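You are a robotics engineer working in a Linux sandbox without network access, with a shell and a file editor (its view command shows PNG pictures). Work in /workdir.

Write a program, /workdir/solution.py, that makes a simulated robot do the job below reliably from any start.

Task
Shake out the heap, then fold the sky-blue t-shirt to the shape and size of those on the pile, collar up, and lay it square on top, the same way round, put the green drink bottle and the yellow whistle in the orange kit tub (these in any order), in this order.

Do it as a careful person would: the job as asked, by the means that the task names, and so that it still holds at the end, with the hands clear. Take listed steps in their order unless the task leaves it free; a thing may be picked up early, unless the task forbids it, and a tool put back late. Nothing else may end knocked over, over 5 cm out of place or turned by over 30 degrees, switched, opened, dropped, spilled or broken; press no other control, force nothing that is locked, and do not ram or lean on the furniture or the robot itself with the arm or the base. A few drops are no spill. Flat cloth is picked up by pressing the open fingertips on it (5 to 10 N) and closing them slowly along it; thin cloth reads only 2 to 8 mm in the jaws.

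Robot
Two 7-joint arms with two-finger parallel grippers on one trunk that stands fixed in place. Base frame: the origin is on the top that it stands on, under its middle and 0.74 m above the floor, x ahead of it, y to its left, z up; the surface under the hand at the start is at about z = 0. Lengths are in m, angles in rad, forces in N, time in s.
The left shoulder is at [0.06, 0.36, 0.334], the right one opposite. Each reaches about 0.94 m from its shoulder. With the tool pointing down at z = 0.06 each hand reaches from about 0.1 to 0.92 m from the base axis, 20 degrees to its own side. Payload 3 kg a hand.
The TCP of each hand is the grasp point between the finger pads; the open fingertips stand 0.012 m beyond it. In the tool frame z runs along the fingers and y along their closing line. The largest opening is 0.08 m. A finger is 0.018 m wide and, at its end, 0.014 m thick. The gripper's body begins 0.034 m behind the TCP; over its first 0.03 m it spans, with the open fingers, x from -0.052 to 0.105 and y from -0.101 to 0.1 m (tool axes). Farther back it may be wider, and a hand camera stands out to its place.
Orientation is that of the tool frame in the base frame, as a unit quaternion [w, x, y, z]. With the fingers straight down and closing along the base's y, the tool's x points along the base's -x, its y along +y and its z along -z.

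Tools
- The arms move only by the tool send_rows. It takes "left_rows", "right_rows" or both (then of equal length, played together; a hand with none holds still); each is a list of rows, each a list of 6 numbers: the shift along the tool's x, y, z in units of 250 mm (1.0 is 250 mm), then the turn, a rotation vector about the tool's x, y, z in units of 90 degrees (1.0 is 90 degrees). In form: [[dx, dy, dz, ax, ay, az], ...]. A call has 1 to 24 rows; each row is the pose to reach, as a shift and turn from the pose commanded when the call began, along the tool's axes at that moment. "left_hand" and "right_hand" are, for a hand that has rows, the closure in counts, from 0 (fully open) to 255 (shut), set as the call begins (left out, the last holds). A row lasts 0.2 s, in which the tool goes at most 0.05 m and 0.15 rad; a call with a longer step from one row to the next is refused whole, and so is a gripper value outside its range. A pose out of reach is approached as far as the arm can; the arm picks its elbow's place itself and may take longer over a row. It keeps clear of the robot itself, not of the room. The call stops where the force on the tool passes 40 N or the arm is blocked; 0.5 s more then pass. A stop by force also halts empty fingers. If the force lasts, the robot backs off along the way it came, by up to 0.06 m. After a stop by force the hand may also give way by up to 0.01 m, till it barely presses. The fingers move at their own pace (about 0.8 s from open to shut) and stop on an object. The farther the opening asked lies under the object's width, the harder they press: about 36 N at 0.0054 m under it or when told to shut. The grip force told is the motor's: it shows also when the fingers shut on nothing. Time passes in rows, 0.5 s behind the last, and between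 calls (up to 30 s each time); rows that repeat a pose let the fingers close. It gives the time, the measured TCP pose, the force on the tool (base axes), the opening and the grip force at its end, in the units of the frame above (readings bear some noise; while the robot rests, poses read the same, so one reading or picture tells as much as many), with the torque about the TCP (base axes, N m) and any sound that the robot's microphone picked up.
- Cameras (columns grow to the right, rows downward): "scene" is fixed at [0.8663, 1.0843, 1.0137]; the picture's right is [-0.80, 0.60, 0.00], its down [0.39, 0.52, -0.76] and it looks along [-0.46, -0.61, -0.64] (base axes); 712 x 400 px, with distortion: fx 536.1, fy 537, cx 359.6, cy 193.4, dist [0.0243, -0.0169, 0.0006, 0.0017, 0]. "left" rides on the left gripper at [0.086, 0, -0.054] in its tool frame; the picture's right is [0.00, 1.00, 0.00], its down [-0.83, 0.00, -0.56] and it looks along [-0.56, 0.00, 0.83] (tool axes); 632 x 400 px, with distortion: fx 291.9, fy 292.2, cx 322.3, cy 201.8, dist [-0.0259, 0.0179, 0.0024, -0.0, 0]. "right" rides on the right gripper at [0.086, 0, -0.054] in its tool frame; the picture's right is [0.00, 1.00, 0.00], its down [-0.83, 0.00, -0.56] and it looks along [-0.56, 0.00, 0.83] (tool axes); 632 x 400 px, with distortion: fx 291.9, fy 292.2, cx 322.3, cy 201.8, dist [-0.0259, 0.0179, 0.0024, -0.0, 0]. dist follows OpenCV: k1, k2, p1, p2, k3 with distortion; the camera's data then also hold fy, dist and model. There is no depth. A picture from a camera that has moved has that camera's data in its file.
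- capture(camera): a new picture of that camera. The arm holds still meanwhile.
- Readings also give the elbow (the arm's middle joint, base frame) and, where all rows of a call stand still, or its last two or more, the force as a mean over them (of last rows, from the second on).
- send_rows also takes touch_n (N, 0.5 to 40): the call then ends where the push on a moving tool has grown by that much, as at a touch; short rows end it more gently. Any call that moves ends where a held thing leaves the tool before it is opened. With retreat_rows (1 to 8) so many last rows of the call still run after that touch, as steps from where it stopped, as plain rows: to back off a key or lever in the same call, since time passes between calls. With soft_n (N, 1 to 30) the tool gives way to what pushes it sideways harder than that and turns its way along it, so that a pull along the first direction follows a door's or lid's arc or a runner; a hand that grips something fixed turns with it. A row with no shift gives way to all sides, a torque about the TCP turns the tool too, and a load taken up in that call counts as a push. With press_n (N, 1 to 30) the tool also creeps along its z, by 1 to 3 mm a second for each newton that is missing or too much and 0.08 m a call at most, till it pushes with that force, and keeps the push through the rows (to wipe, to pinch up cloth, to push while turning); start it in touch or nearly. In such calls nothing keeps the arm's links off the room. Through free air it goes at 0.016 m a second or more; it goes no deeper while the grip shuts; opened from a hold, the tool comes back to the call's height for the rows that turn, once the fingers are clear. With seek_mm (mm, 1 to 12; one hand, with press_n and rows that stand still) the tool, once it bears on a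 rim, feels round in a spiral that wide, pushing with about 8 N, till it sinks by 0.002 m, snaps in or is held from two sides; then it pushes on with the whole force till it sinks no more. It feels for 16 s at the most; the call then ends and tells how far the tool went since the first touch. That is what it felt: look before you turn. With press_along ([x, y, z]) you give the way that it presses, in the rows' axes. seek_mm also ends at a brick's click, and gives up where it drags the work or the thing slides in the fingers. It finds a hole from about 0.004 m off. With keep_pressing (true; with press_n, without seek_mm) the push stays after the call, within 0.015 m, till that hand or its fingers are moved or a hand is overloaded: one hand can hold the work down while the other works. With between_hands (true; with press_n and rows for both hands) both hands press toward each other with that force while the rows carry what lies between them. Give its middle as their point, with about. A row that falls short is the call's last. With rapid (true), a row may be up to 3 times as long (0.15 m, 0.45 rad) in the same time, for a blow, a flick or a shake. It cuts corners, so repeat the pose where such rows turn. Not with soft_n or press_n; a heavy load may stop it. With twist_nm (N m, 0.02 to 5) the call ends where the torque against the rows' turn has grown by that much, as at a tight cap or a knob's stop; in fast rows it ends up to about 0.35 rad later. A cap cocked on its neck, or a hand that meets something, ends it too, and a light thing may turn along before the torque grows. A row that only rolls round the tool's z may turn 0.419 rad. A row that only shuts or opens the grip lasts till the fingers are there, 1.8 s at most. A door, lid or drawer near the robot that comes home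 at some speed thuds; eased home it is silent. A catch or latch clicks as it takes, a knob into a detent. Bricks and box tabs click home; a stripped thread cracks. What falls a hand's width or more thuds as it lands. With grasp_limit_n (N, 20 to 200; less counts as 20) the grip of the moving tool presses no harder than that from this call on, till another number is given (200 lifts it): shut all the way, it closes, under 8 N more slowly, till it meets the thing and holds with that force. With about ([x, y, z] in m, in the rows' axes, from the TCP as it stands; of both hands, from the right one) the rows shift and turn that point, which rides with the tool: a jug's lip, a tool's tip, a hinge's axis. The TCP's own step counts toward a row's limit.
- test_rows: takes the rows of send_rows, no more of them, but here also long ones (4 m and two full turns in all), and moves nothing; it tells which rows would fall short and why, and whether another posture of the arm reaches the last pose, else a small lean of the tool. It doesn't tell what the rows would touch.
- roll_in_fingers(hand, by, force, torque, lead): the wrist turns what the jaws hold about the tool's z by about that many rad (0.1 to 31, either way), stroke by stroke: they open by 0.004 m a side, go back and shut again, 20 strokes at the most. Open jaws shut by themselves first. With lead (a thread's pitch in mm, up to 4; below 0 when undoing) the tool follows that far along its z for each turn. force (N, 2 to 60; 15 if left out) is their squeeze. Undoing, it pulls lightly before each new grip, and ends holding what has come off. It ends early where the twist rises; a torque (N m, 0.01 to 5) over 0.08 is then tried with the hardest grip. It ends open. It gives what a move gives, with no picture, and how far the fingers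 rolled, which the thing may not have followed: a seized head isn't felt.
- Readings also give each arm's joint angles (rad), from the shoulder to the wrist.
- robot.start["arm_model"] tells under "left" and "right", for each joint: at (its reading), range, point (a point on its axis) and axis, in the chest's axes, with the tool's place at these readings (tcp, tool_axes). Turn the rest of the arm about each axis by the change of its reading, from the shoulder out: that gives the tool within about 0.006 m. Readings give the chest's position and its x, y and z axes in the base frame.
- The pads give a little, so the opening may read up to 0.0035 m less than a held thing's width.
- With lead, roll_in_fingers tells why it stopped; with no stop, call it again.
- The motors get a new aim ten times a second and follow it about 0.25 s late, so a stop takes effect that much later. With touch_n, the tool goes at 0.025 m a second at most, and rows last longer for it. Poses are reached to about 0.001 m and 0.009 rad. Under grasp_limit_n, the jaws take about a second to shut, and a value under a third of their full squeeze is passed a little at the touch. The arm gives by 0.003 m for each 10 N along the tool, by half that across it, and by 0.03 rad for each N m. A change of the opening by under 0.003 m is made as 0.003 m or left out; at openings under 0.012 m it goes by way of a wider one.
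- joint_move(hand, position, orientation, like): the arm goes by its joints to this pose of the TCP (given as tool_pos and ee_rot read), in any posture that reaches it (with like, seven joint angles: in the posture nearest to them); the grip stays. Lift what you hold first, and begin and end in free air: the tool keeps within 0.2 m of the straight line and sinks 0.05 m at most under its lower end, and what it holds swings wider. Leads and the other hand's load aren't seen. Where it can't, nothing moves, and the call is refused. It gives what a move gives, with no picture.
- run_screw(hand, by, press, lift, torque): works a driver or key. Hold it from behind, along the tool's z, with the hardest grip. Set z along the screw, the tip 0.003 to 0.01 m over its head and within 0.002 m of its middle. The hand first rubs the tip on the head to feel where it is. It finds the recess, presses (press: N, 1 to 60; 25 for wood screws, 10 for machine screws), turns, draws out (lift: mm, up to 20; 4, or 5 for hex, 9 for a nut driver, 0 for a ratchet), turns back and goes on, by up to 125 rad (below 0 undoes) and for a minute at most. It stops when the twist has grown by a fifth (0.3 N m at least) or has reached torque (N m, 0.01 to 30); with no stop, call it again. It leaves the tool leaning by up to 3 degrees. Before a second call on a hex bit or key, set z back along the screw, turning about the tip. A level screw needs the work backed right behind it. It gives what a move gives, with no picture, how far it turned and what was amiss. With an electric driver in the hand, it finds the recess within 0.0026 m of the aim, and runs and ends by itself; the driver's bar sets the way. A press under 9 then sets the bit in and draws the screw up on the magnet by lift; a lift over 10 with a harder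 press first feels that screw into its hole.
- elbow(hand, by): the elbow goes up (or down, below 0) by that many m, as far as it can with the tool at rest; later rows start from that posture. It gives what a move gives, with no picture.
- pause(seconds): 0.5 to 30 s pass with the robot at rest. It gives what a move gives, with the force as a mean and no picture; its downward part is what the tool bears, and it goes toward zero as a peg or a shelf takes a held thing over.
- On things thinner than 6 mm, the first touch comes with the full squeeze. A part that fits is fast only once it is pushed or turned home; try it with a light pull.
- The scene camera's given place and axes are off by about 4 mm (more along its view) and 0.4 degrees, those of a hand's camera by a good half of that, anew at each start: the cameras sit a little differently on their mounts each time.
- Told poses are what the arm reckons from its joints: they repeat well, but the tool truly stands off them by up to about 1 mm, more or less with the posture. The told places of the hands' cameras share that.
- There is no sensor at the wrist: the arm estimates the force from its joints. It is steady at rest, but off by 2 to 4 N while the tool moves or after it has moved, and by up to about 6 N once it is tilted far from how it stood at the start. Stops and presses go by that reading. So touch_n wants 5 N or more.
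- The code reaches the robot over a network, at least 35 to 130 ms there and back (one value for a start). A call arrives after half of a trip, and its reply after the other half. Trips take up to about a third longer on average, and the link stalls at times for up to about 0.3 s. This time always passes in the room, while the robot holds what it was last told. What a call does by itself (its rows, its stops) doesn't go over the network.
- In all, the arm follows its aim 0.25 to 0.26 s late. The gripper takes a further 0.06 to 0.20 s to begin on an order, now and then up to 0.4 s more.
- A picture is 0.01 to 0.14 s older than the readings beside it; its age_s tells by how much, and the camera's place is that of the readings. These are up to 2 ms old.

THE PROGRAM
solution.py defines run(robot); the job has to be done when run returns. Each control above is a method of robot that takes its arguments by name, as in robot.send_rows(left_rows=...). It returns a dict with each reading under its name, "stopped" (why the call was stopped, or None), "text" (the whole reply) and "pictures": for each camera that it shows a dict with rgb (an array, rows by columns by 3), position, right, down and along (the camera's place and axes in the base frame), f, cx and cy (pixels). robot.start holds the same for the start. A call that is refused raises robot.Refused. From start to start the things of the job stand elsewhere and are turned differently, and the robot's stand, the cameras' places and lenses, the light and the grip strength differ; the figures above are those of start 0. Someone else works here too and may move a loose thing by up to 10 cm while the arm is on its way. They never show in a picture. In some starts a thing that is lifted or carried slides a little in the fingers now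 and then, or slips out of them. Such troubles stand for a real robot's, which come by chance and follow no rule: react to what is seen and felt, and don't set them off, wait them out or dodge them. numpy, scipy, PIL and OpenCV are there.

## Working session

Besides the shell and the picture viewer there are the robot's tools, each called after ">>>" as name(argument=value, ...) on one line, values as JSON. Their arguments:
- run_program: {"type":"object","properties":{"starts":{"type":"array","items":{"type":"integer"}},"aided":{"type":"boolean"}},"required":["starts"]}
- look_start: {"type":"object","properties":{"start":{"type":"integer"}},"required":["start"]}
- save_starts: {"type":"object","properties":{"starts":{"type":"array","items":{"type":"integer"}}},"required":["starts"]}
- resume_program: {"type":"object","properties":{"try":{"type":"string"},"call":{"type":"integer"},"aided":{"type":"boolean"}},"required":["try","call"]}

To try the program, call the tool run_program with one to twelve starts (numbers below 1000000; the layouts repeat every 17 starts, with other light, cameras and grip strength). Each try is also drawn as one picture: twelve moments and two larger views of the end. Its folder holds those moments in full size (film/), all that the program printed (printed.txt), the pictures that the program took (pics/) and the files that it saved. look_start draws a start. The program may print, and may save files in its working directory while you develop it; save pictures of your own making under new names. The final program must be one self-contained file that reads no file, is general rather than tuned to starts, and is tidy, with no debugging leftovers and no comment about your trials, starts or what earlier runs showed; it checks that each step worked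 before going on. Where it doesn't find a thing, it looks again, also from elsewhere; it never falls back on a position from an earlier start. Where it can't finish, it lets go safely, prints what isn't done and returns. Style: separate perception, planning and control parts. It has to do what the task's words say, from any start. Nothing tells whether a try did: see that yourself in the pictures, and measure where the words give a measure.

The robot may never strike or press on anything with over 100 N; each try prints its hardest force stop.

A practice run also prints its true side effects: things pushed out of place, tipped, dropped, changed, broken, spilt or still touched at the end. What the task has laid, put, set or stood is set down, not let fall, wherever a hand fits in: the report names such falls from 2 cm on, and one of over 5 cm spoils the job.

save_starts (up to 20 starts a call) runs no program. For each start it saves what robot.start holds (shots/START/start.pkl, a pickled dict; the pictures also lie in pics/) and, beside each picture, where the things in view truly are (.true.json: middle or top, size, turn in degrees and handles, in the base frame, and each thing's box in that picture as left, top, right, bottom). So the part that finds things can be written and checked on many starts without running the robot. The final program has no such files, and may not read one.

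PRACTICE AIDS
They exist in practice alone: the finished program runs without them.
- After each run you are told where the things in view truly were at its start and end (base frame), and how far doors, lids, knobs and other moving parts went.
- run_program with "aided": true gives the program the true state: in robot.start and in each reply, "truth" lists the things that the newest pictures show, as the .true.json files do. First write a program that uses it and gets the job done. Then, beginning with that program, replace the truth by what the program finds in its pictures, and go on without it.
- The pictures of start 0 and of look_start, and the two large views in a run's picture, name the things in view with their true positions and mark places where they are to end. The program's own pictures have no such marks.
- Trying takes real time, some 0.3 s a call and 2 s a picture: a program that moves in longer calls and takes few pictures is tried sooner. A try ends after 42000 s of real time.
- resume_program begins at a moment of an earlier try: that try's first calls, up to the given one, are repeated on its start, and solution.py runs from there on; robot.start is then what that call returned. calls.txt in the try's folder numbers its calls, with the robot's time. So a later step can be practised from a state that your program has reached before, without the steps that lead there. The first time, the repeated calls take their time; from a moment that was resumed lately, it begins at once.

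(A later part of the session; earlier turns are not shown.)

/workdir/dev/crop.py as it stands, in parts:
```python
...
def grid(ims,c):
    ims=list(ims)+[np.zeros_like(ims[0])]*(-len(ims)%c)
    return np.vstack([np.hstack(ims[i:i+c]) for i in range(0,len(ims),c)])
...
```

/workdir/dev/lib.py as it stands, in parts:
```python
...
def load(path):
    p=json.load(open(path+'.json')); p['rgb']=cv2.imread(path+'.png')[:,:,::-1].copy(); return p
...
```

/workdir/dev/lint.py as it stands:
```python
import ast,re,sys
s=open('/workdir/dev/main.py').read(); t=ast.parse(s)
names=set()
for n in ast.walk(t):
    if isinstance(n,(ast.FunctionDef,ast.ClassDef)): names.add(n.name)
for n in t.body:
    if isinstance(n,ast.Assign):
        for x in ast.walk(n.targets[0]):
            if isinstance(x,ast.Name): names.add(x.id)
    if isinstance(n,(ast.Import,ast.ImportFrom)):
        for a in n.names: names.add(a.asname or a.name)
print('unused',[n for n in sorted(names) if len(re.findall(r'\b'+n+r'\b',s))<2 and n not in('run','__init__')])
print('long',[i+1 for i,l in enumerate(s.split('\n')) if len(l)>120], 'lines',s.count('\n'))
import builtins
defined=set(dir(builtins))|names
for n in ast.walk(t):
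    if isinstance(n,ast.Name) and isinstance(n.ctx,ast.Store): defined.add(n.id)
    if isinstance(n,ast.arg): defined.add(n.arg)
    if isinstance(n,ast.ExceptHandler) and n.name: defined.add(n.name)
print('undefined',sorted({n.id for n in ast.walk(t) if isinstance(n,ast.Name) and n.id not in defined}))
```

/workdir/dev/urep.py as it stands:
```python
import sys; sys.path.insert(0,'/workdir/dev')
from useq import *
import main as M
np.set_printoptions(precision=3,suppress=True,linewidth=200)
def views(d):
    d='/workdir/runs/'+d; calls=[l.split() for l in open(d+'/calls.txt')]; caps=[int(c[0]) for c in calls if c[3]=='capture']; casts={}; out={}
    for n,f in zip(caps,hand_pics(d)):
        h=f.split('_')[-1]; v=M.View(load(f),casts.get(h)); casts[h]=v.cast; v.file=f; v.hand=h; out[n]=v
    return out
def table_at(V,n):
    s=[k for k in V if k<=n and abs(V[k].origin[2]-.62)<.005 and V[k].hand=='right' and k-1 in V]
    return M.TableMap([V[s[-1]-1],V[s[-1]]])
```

View /workdir/viz/a.png

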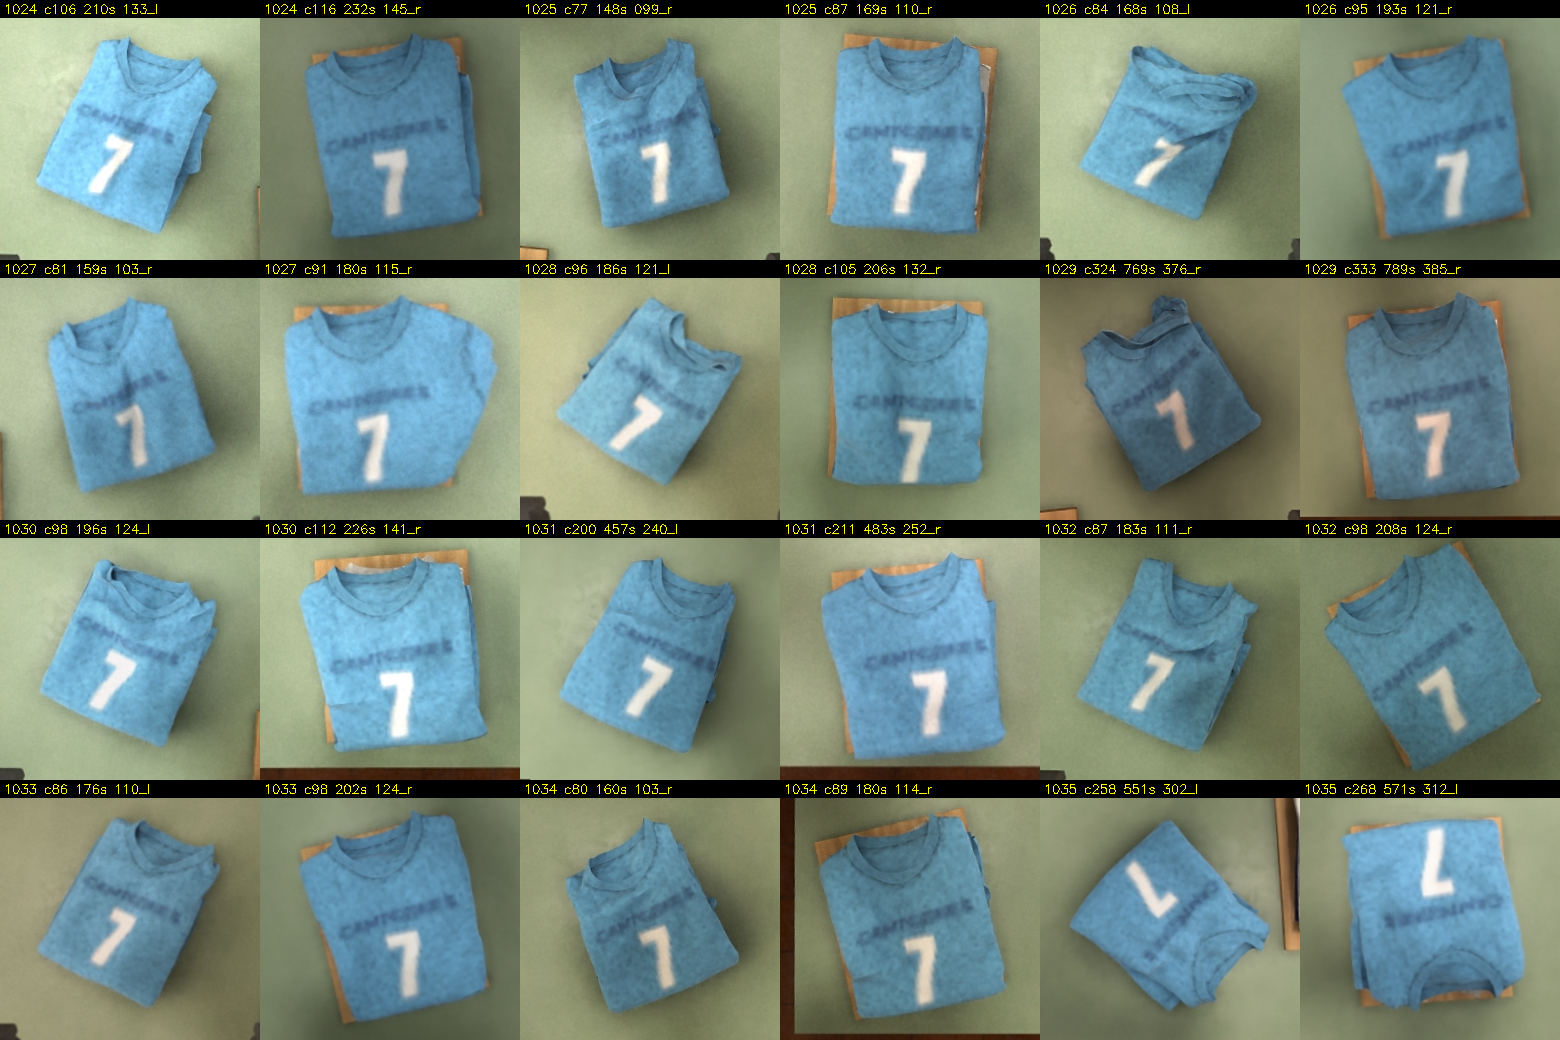

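View /workdir/runs/028_start1027/film.png

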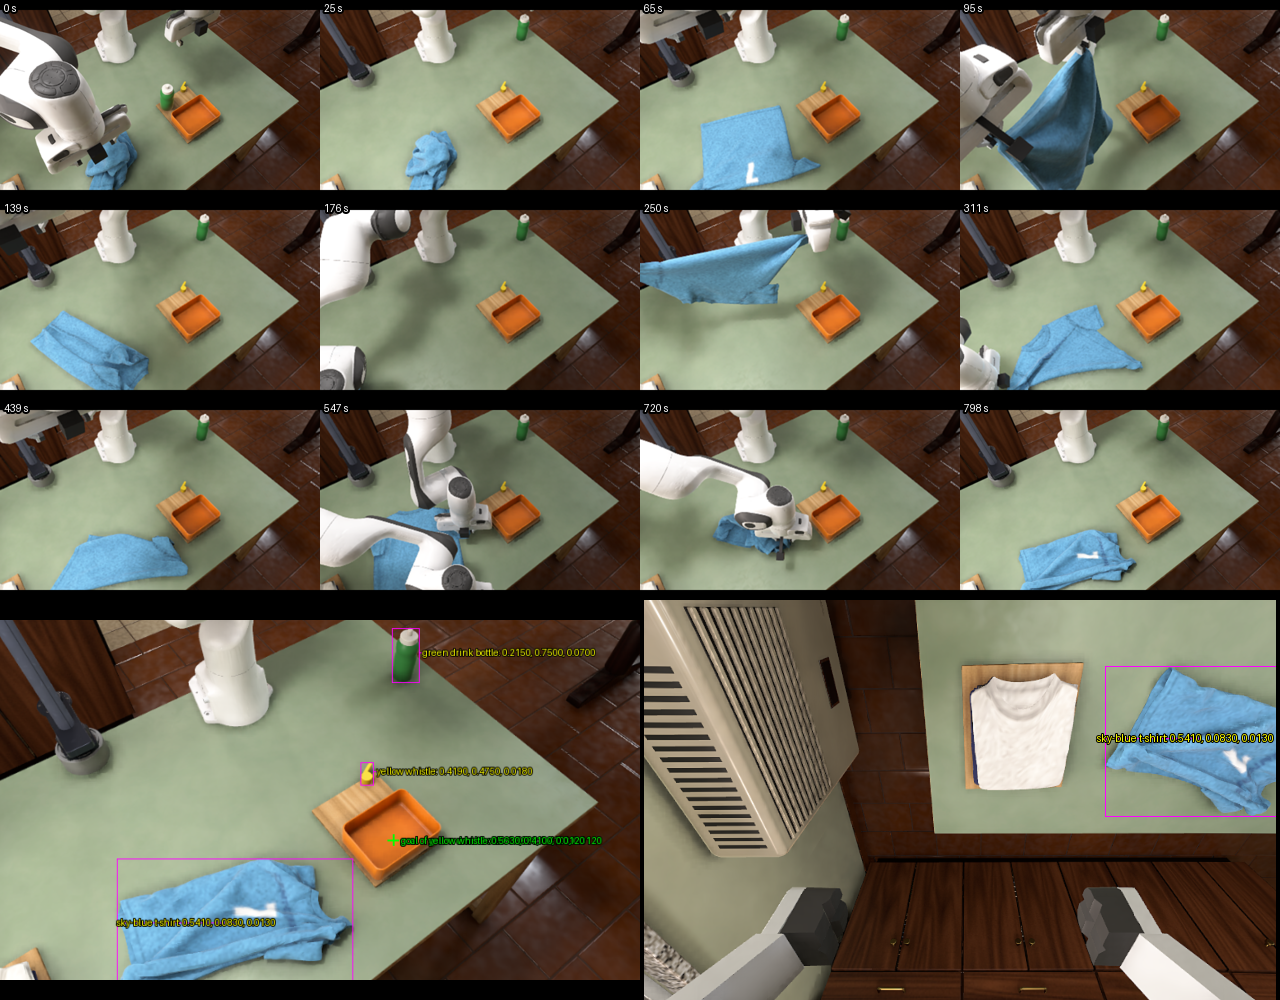

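```bash
cd /workdir; ls runs/028_start1035/film | tail -4; python3 - <<'EOF'
import cv2,glob,numpy as np
ims=[]
for s in range(1024,1036):
    if s==1027: continue
    im=cv2.imread(f'runs/028_start{s}/film.png'); im=cv2.resize(im[600:],(800,250),interpolation=cv2.INTER_AREA)
    cv2.putText(im,str(s),(5,30),0,0.8,(0,255,255),2); ims.append(im)
ims.append(ims[0]*0)
cv2.imwrite('viz/ends.png',np.vstack([np.hstack(ims[k:k+2]) for k in range(0,12,2)]))
EOF
python3 dev/lint.py; grep -n "open(\|truth\|pickle\|import " solution.py | head -14; grep -n "print(" solution.py
python3 - <<'EOF'
import json,glob
for f in glob.glob('/workdir/shots/15/**/*.true.json',recursive=True):
    d=json.load(open(f)); d=d if isinstance(d,list) else d.get('things',d)
    for t in d:
        if isinstance(t,dict) and ('folded white' in t.get('name','') or 'shirt board' in t.get('name','')): print({k:v for k,v in t.items() if k!='box'})
EOF
```

```text
08_488s.png
09_678s.png
10_756s.png
11_847s.png
unused []
long [] lines 2038
undefined []
6:from collections import namedtuple
7:from copy import copy
8:from itertools import product
10:import cv2
11:import numpy as np
12:from scipy import ndimage
13:from scipy.optimize import least_squares
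14:from scipy.spatial.transform import Rotation
355:def shows_print(shirt, hem):
1721:                print("Starting on the shirt again, as", spoilt)
1738:                front_up = shows_print(shirt, hem)
2036:        print(f"Not done, since {trouble}: " + "; ".join(left_to_do))
```

View /workdir/viz/ends.png

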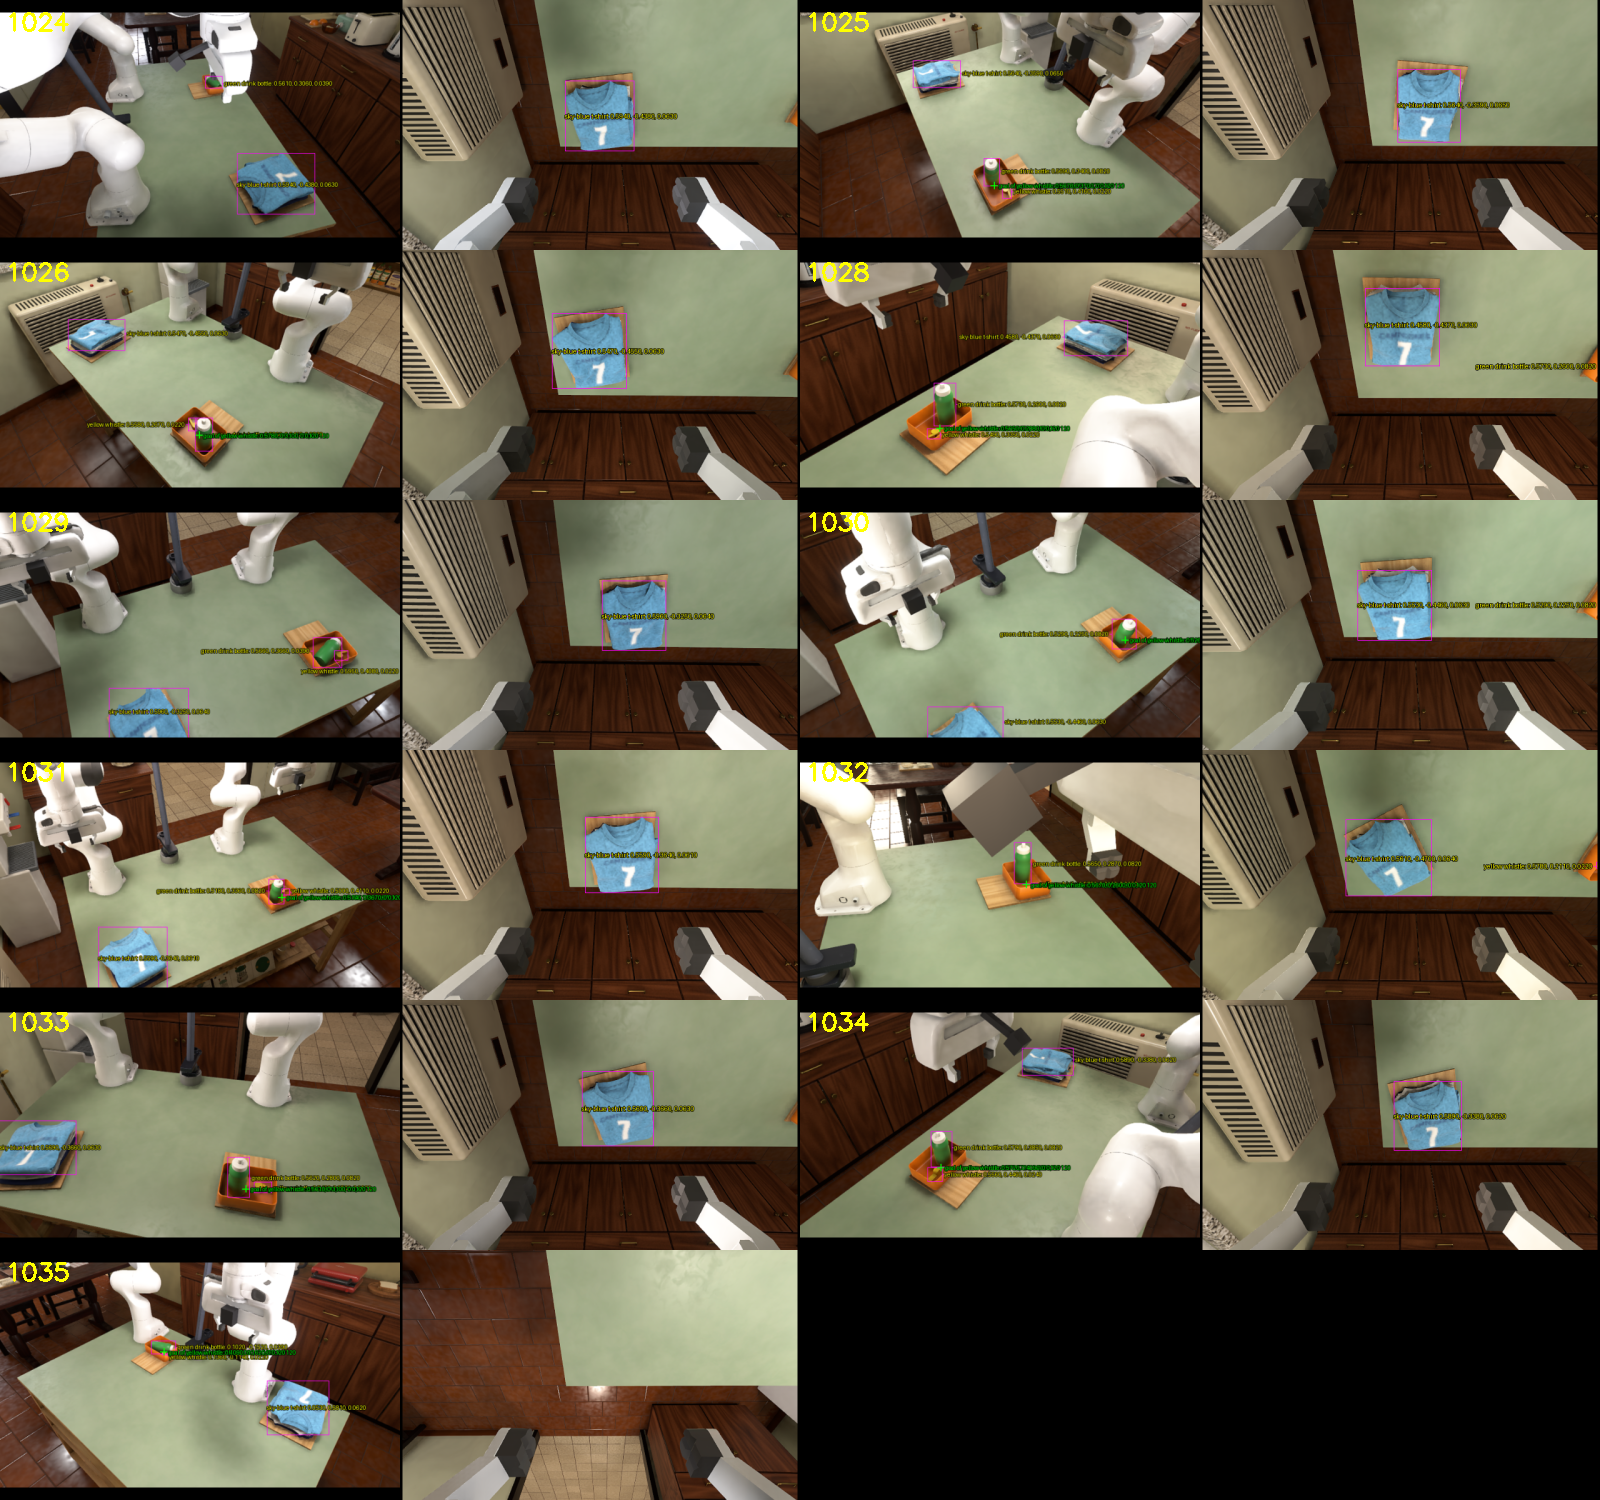

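```bash
cd /workdir/dev; timeout 200 python3 - <<'EOF'
from urep import *
V=views('028_start1035'); ims=[]
for n,v in V.items():
    z=v.origin[2]
    if (n>280 and abs(z-0.42)<0.012) or (250<n<258 and abs(z-0.45)<0.012) or n==max(V):
        im=np.clip(v.rgb,0,255).astype(np.uint8)[...,::-1].copy(); im=cv2.resize(im,(395,250)); cv2.putText(im,f'c{n}',(4,20),0,0.6,(0,255,255),2); ims.append(im)
ims=ims[:20]
while len(ims)%4: ims.append(ims[0]*0)
cv2.imwrite('/workdir/viz/b.png',grid(ims,4))
EOF
```

```text
(no output)
```

View /workdir/viz/b.png

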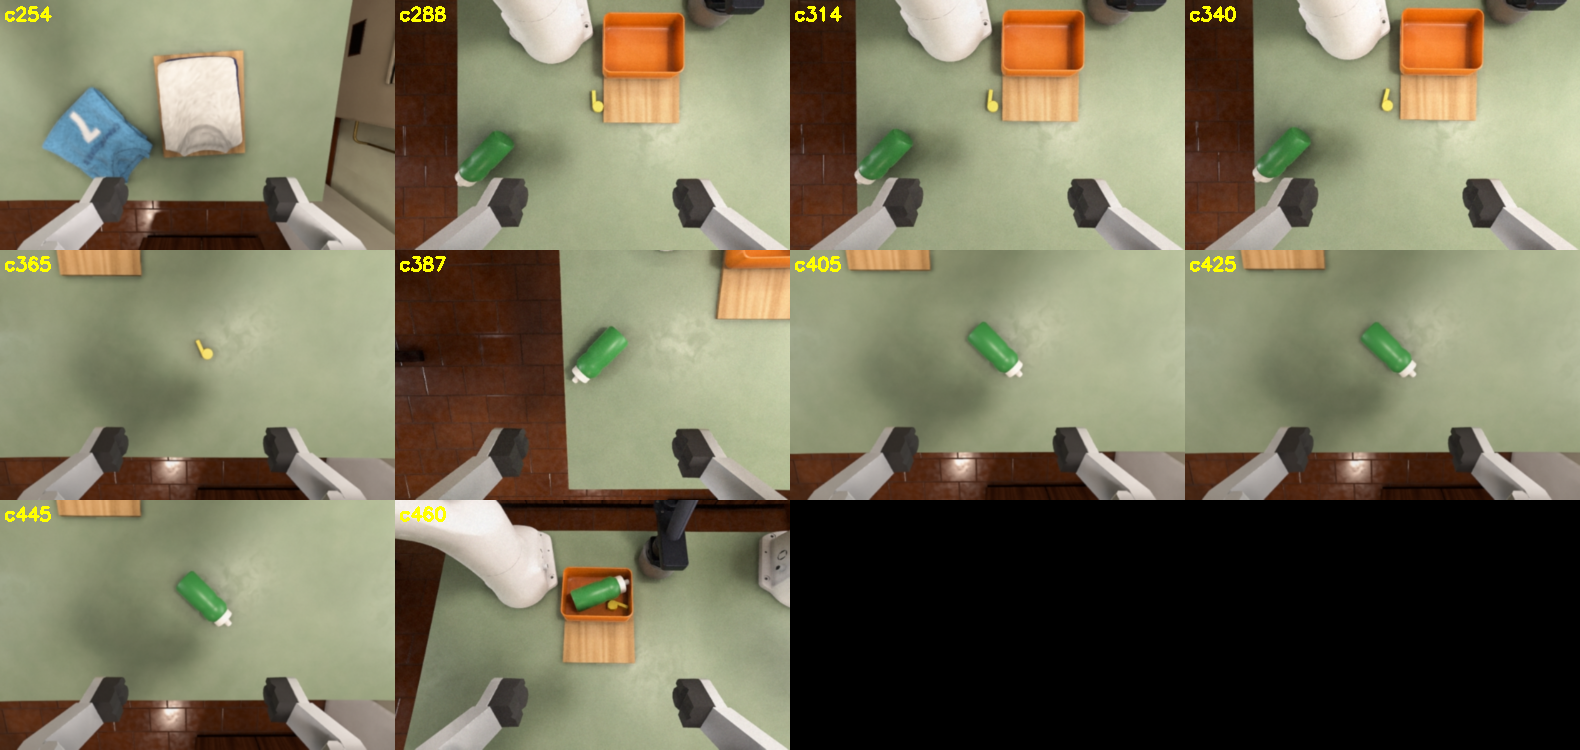

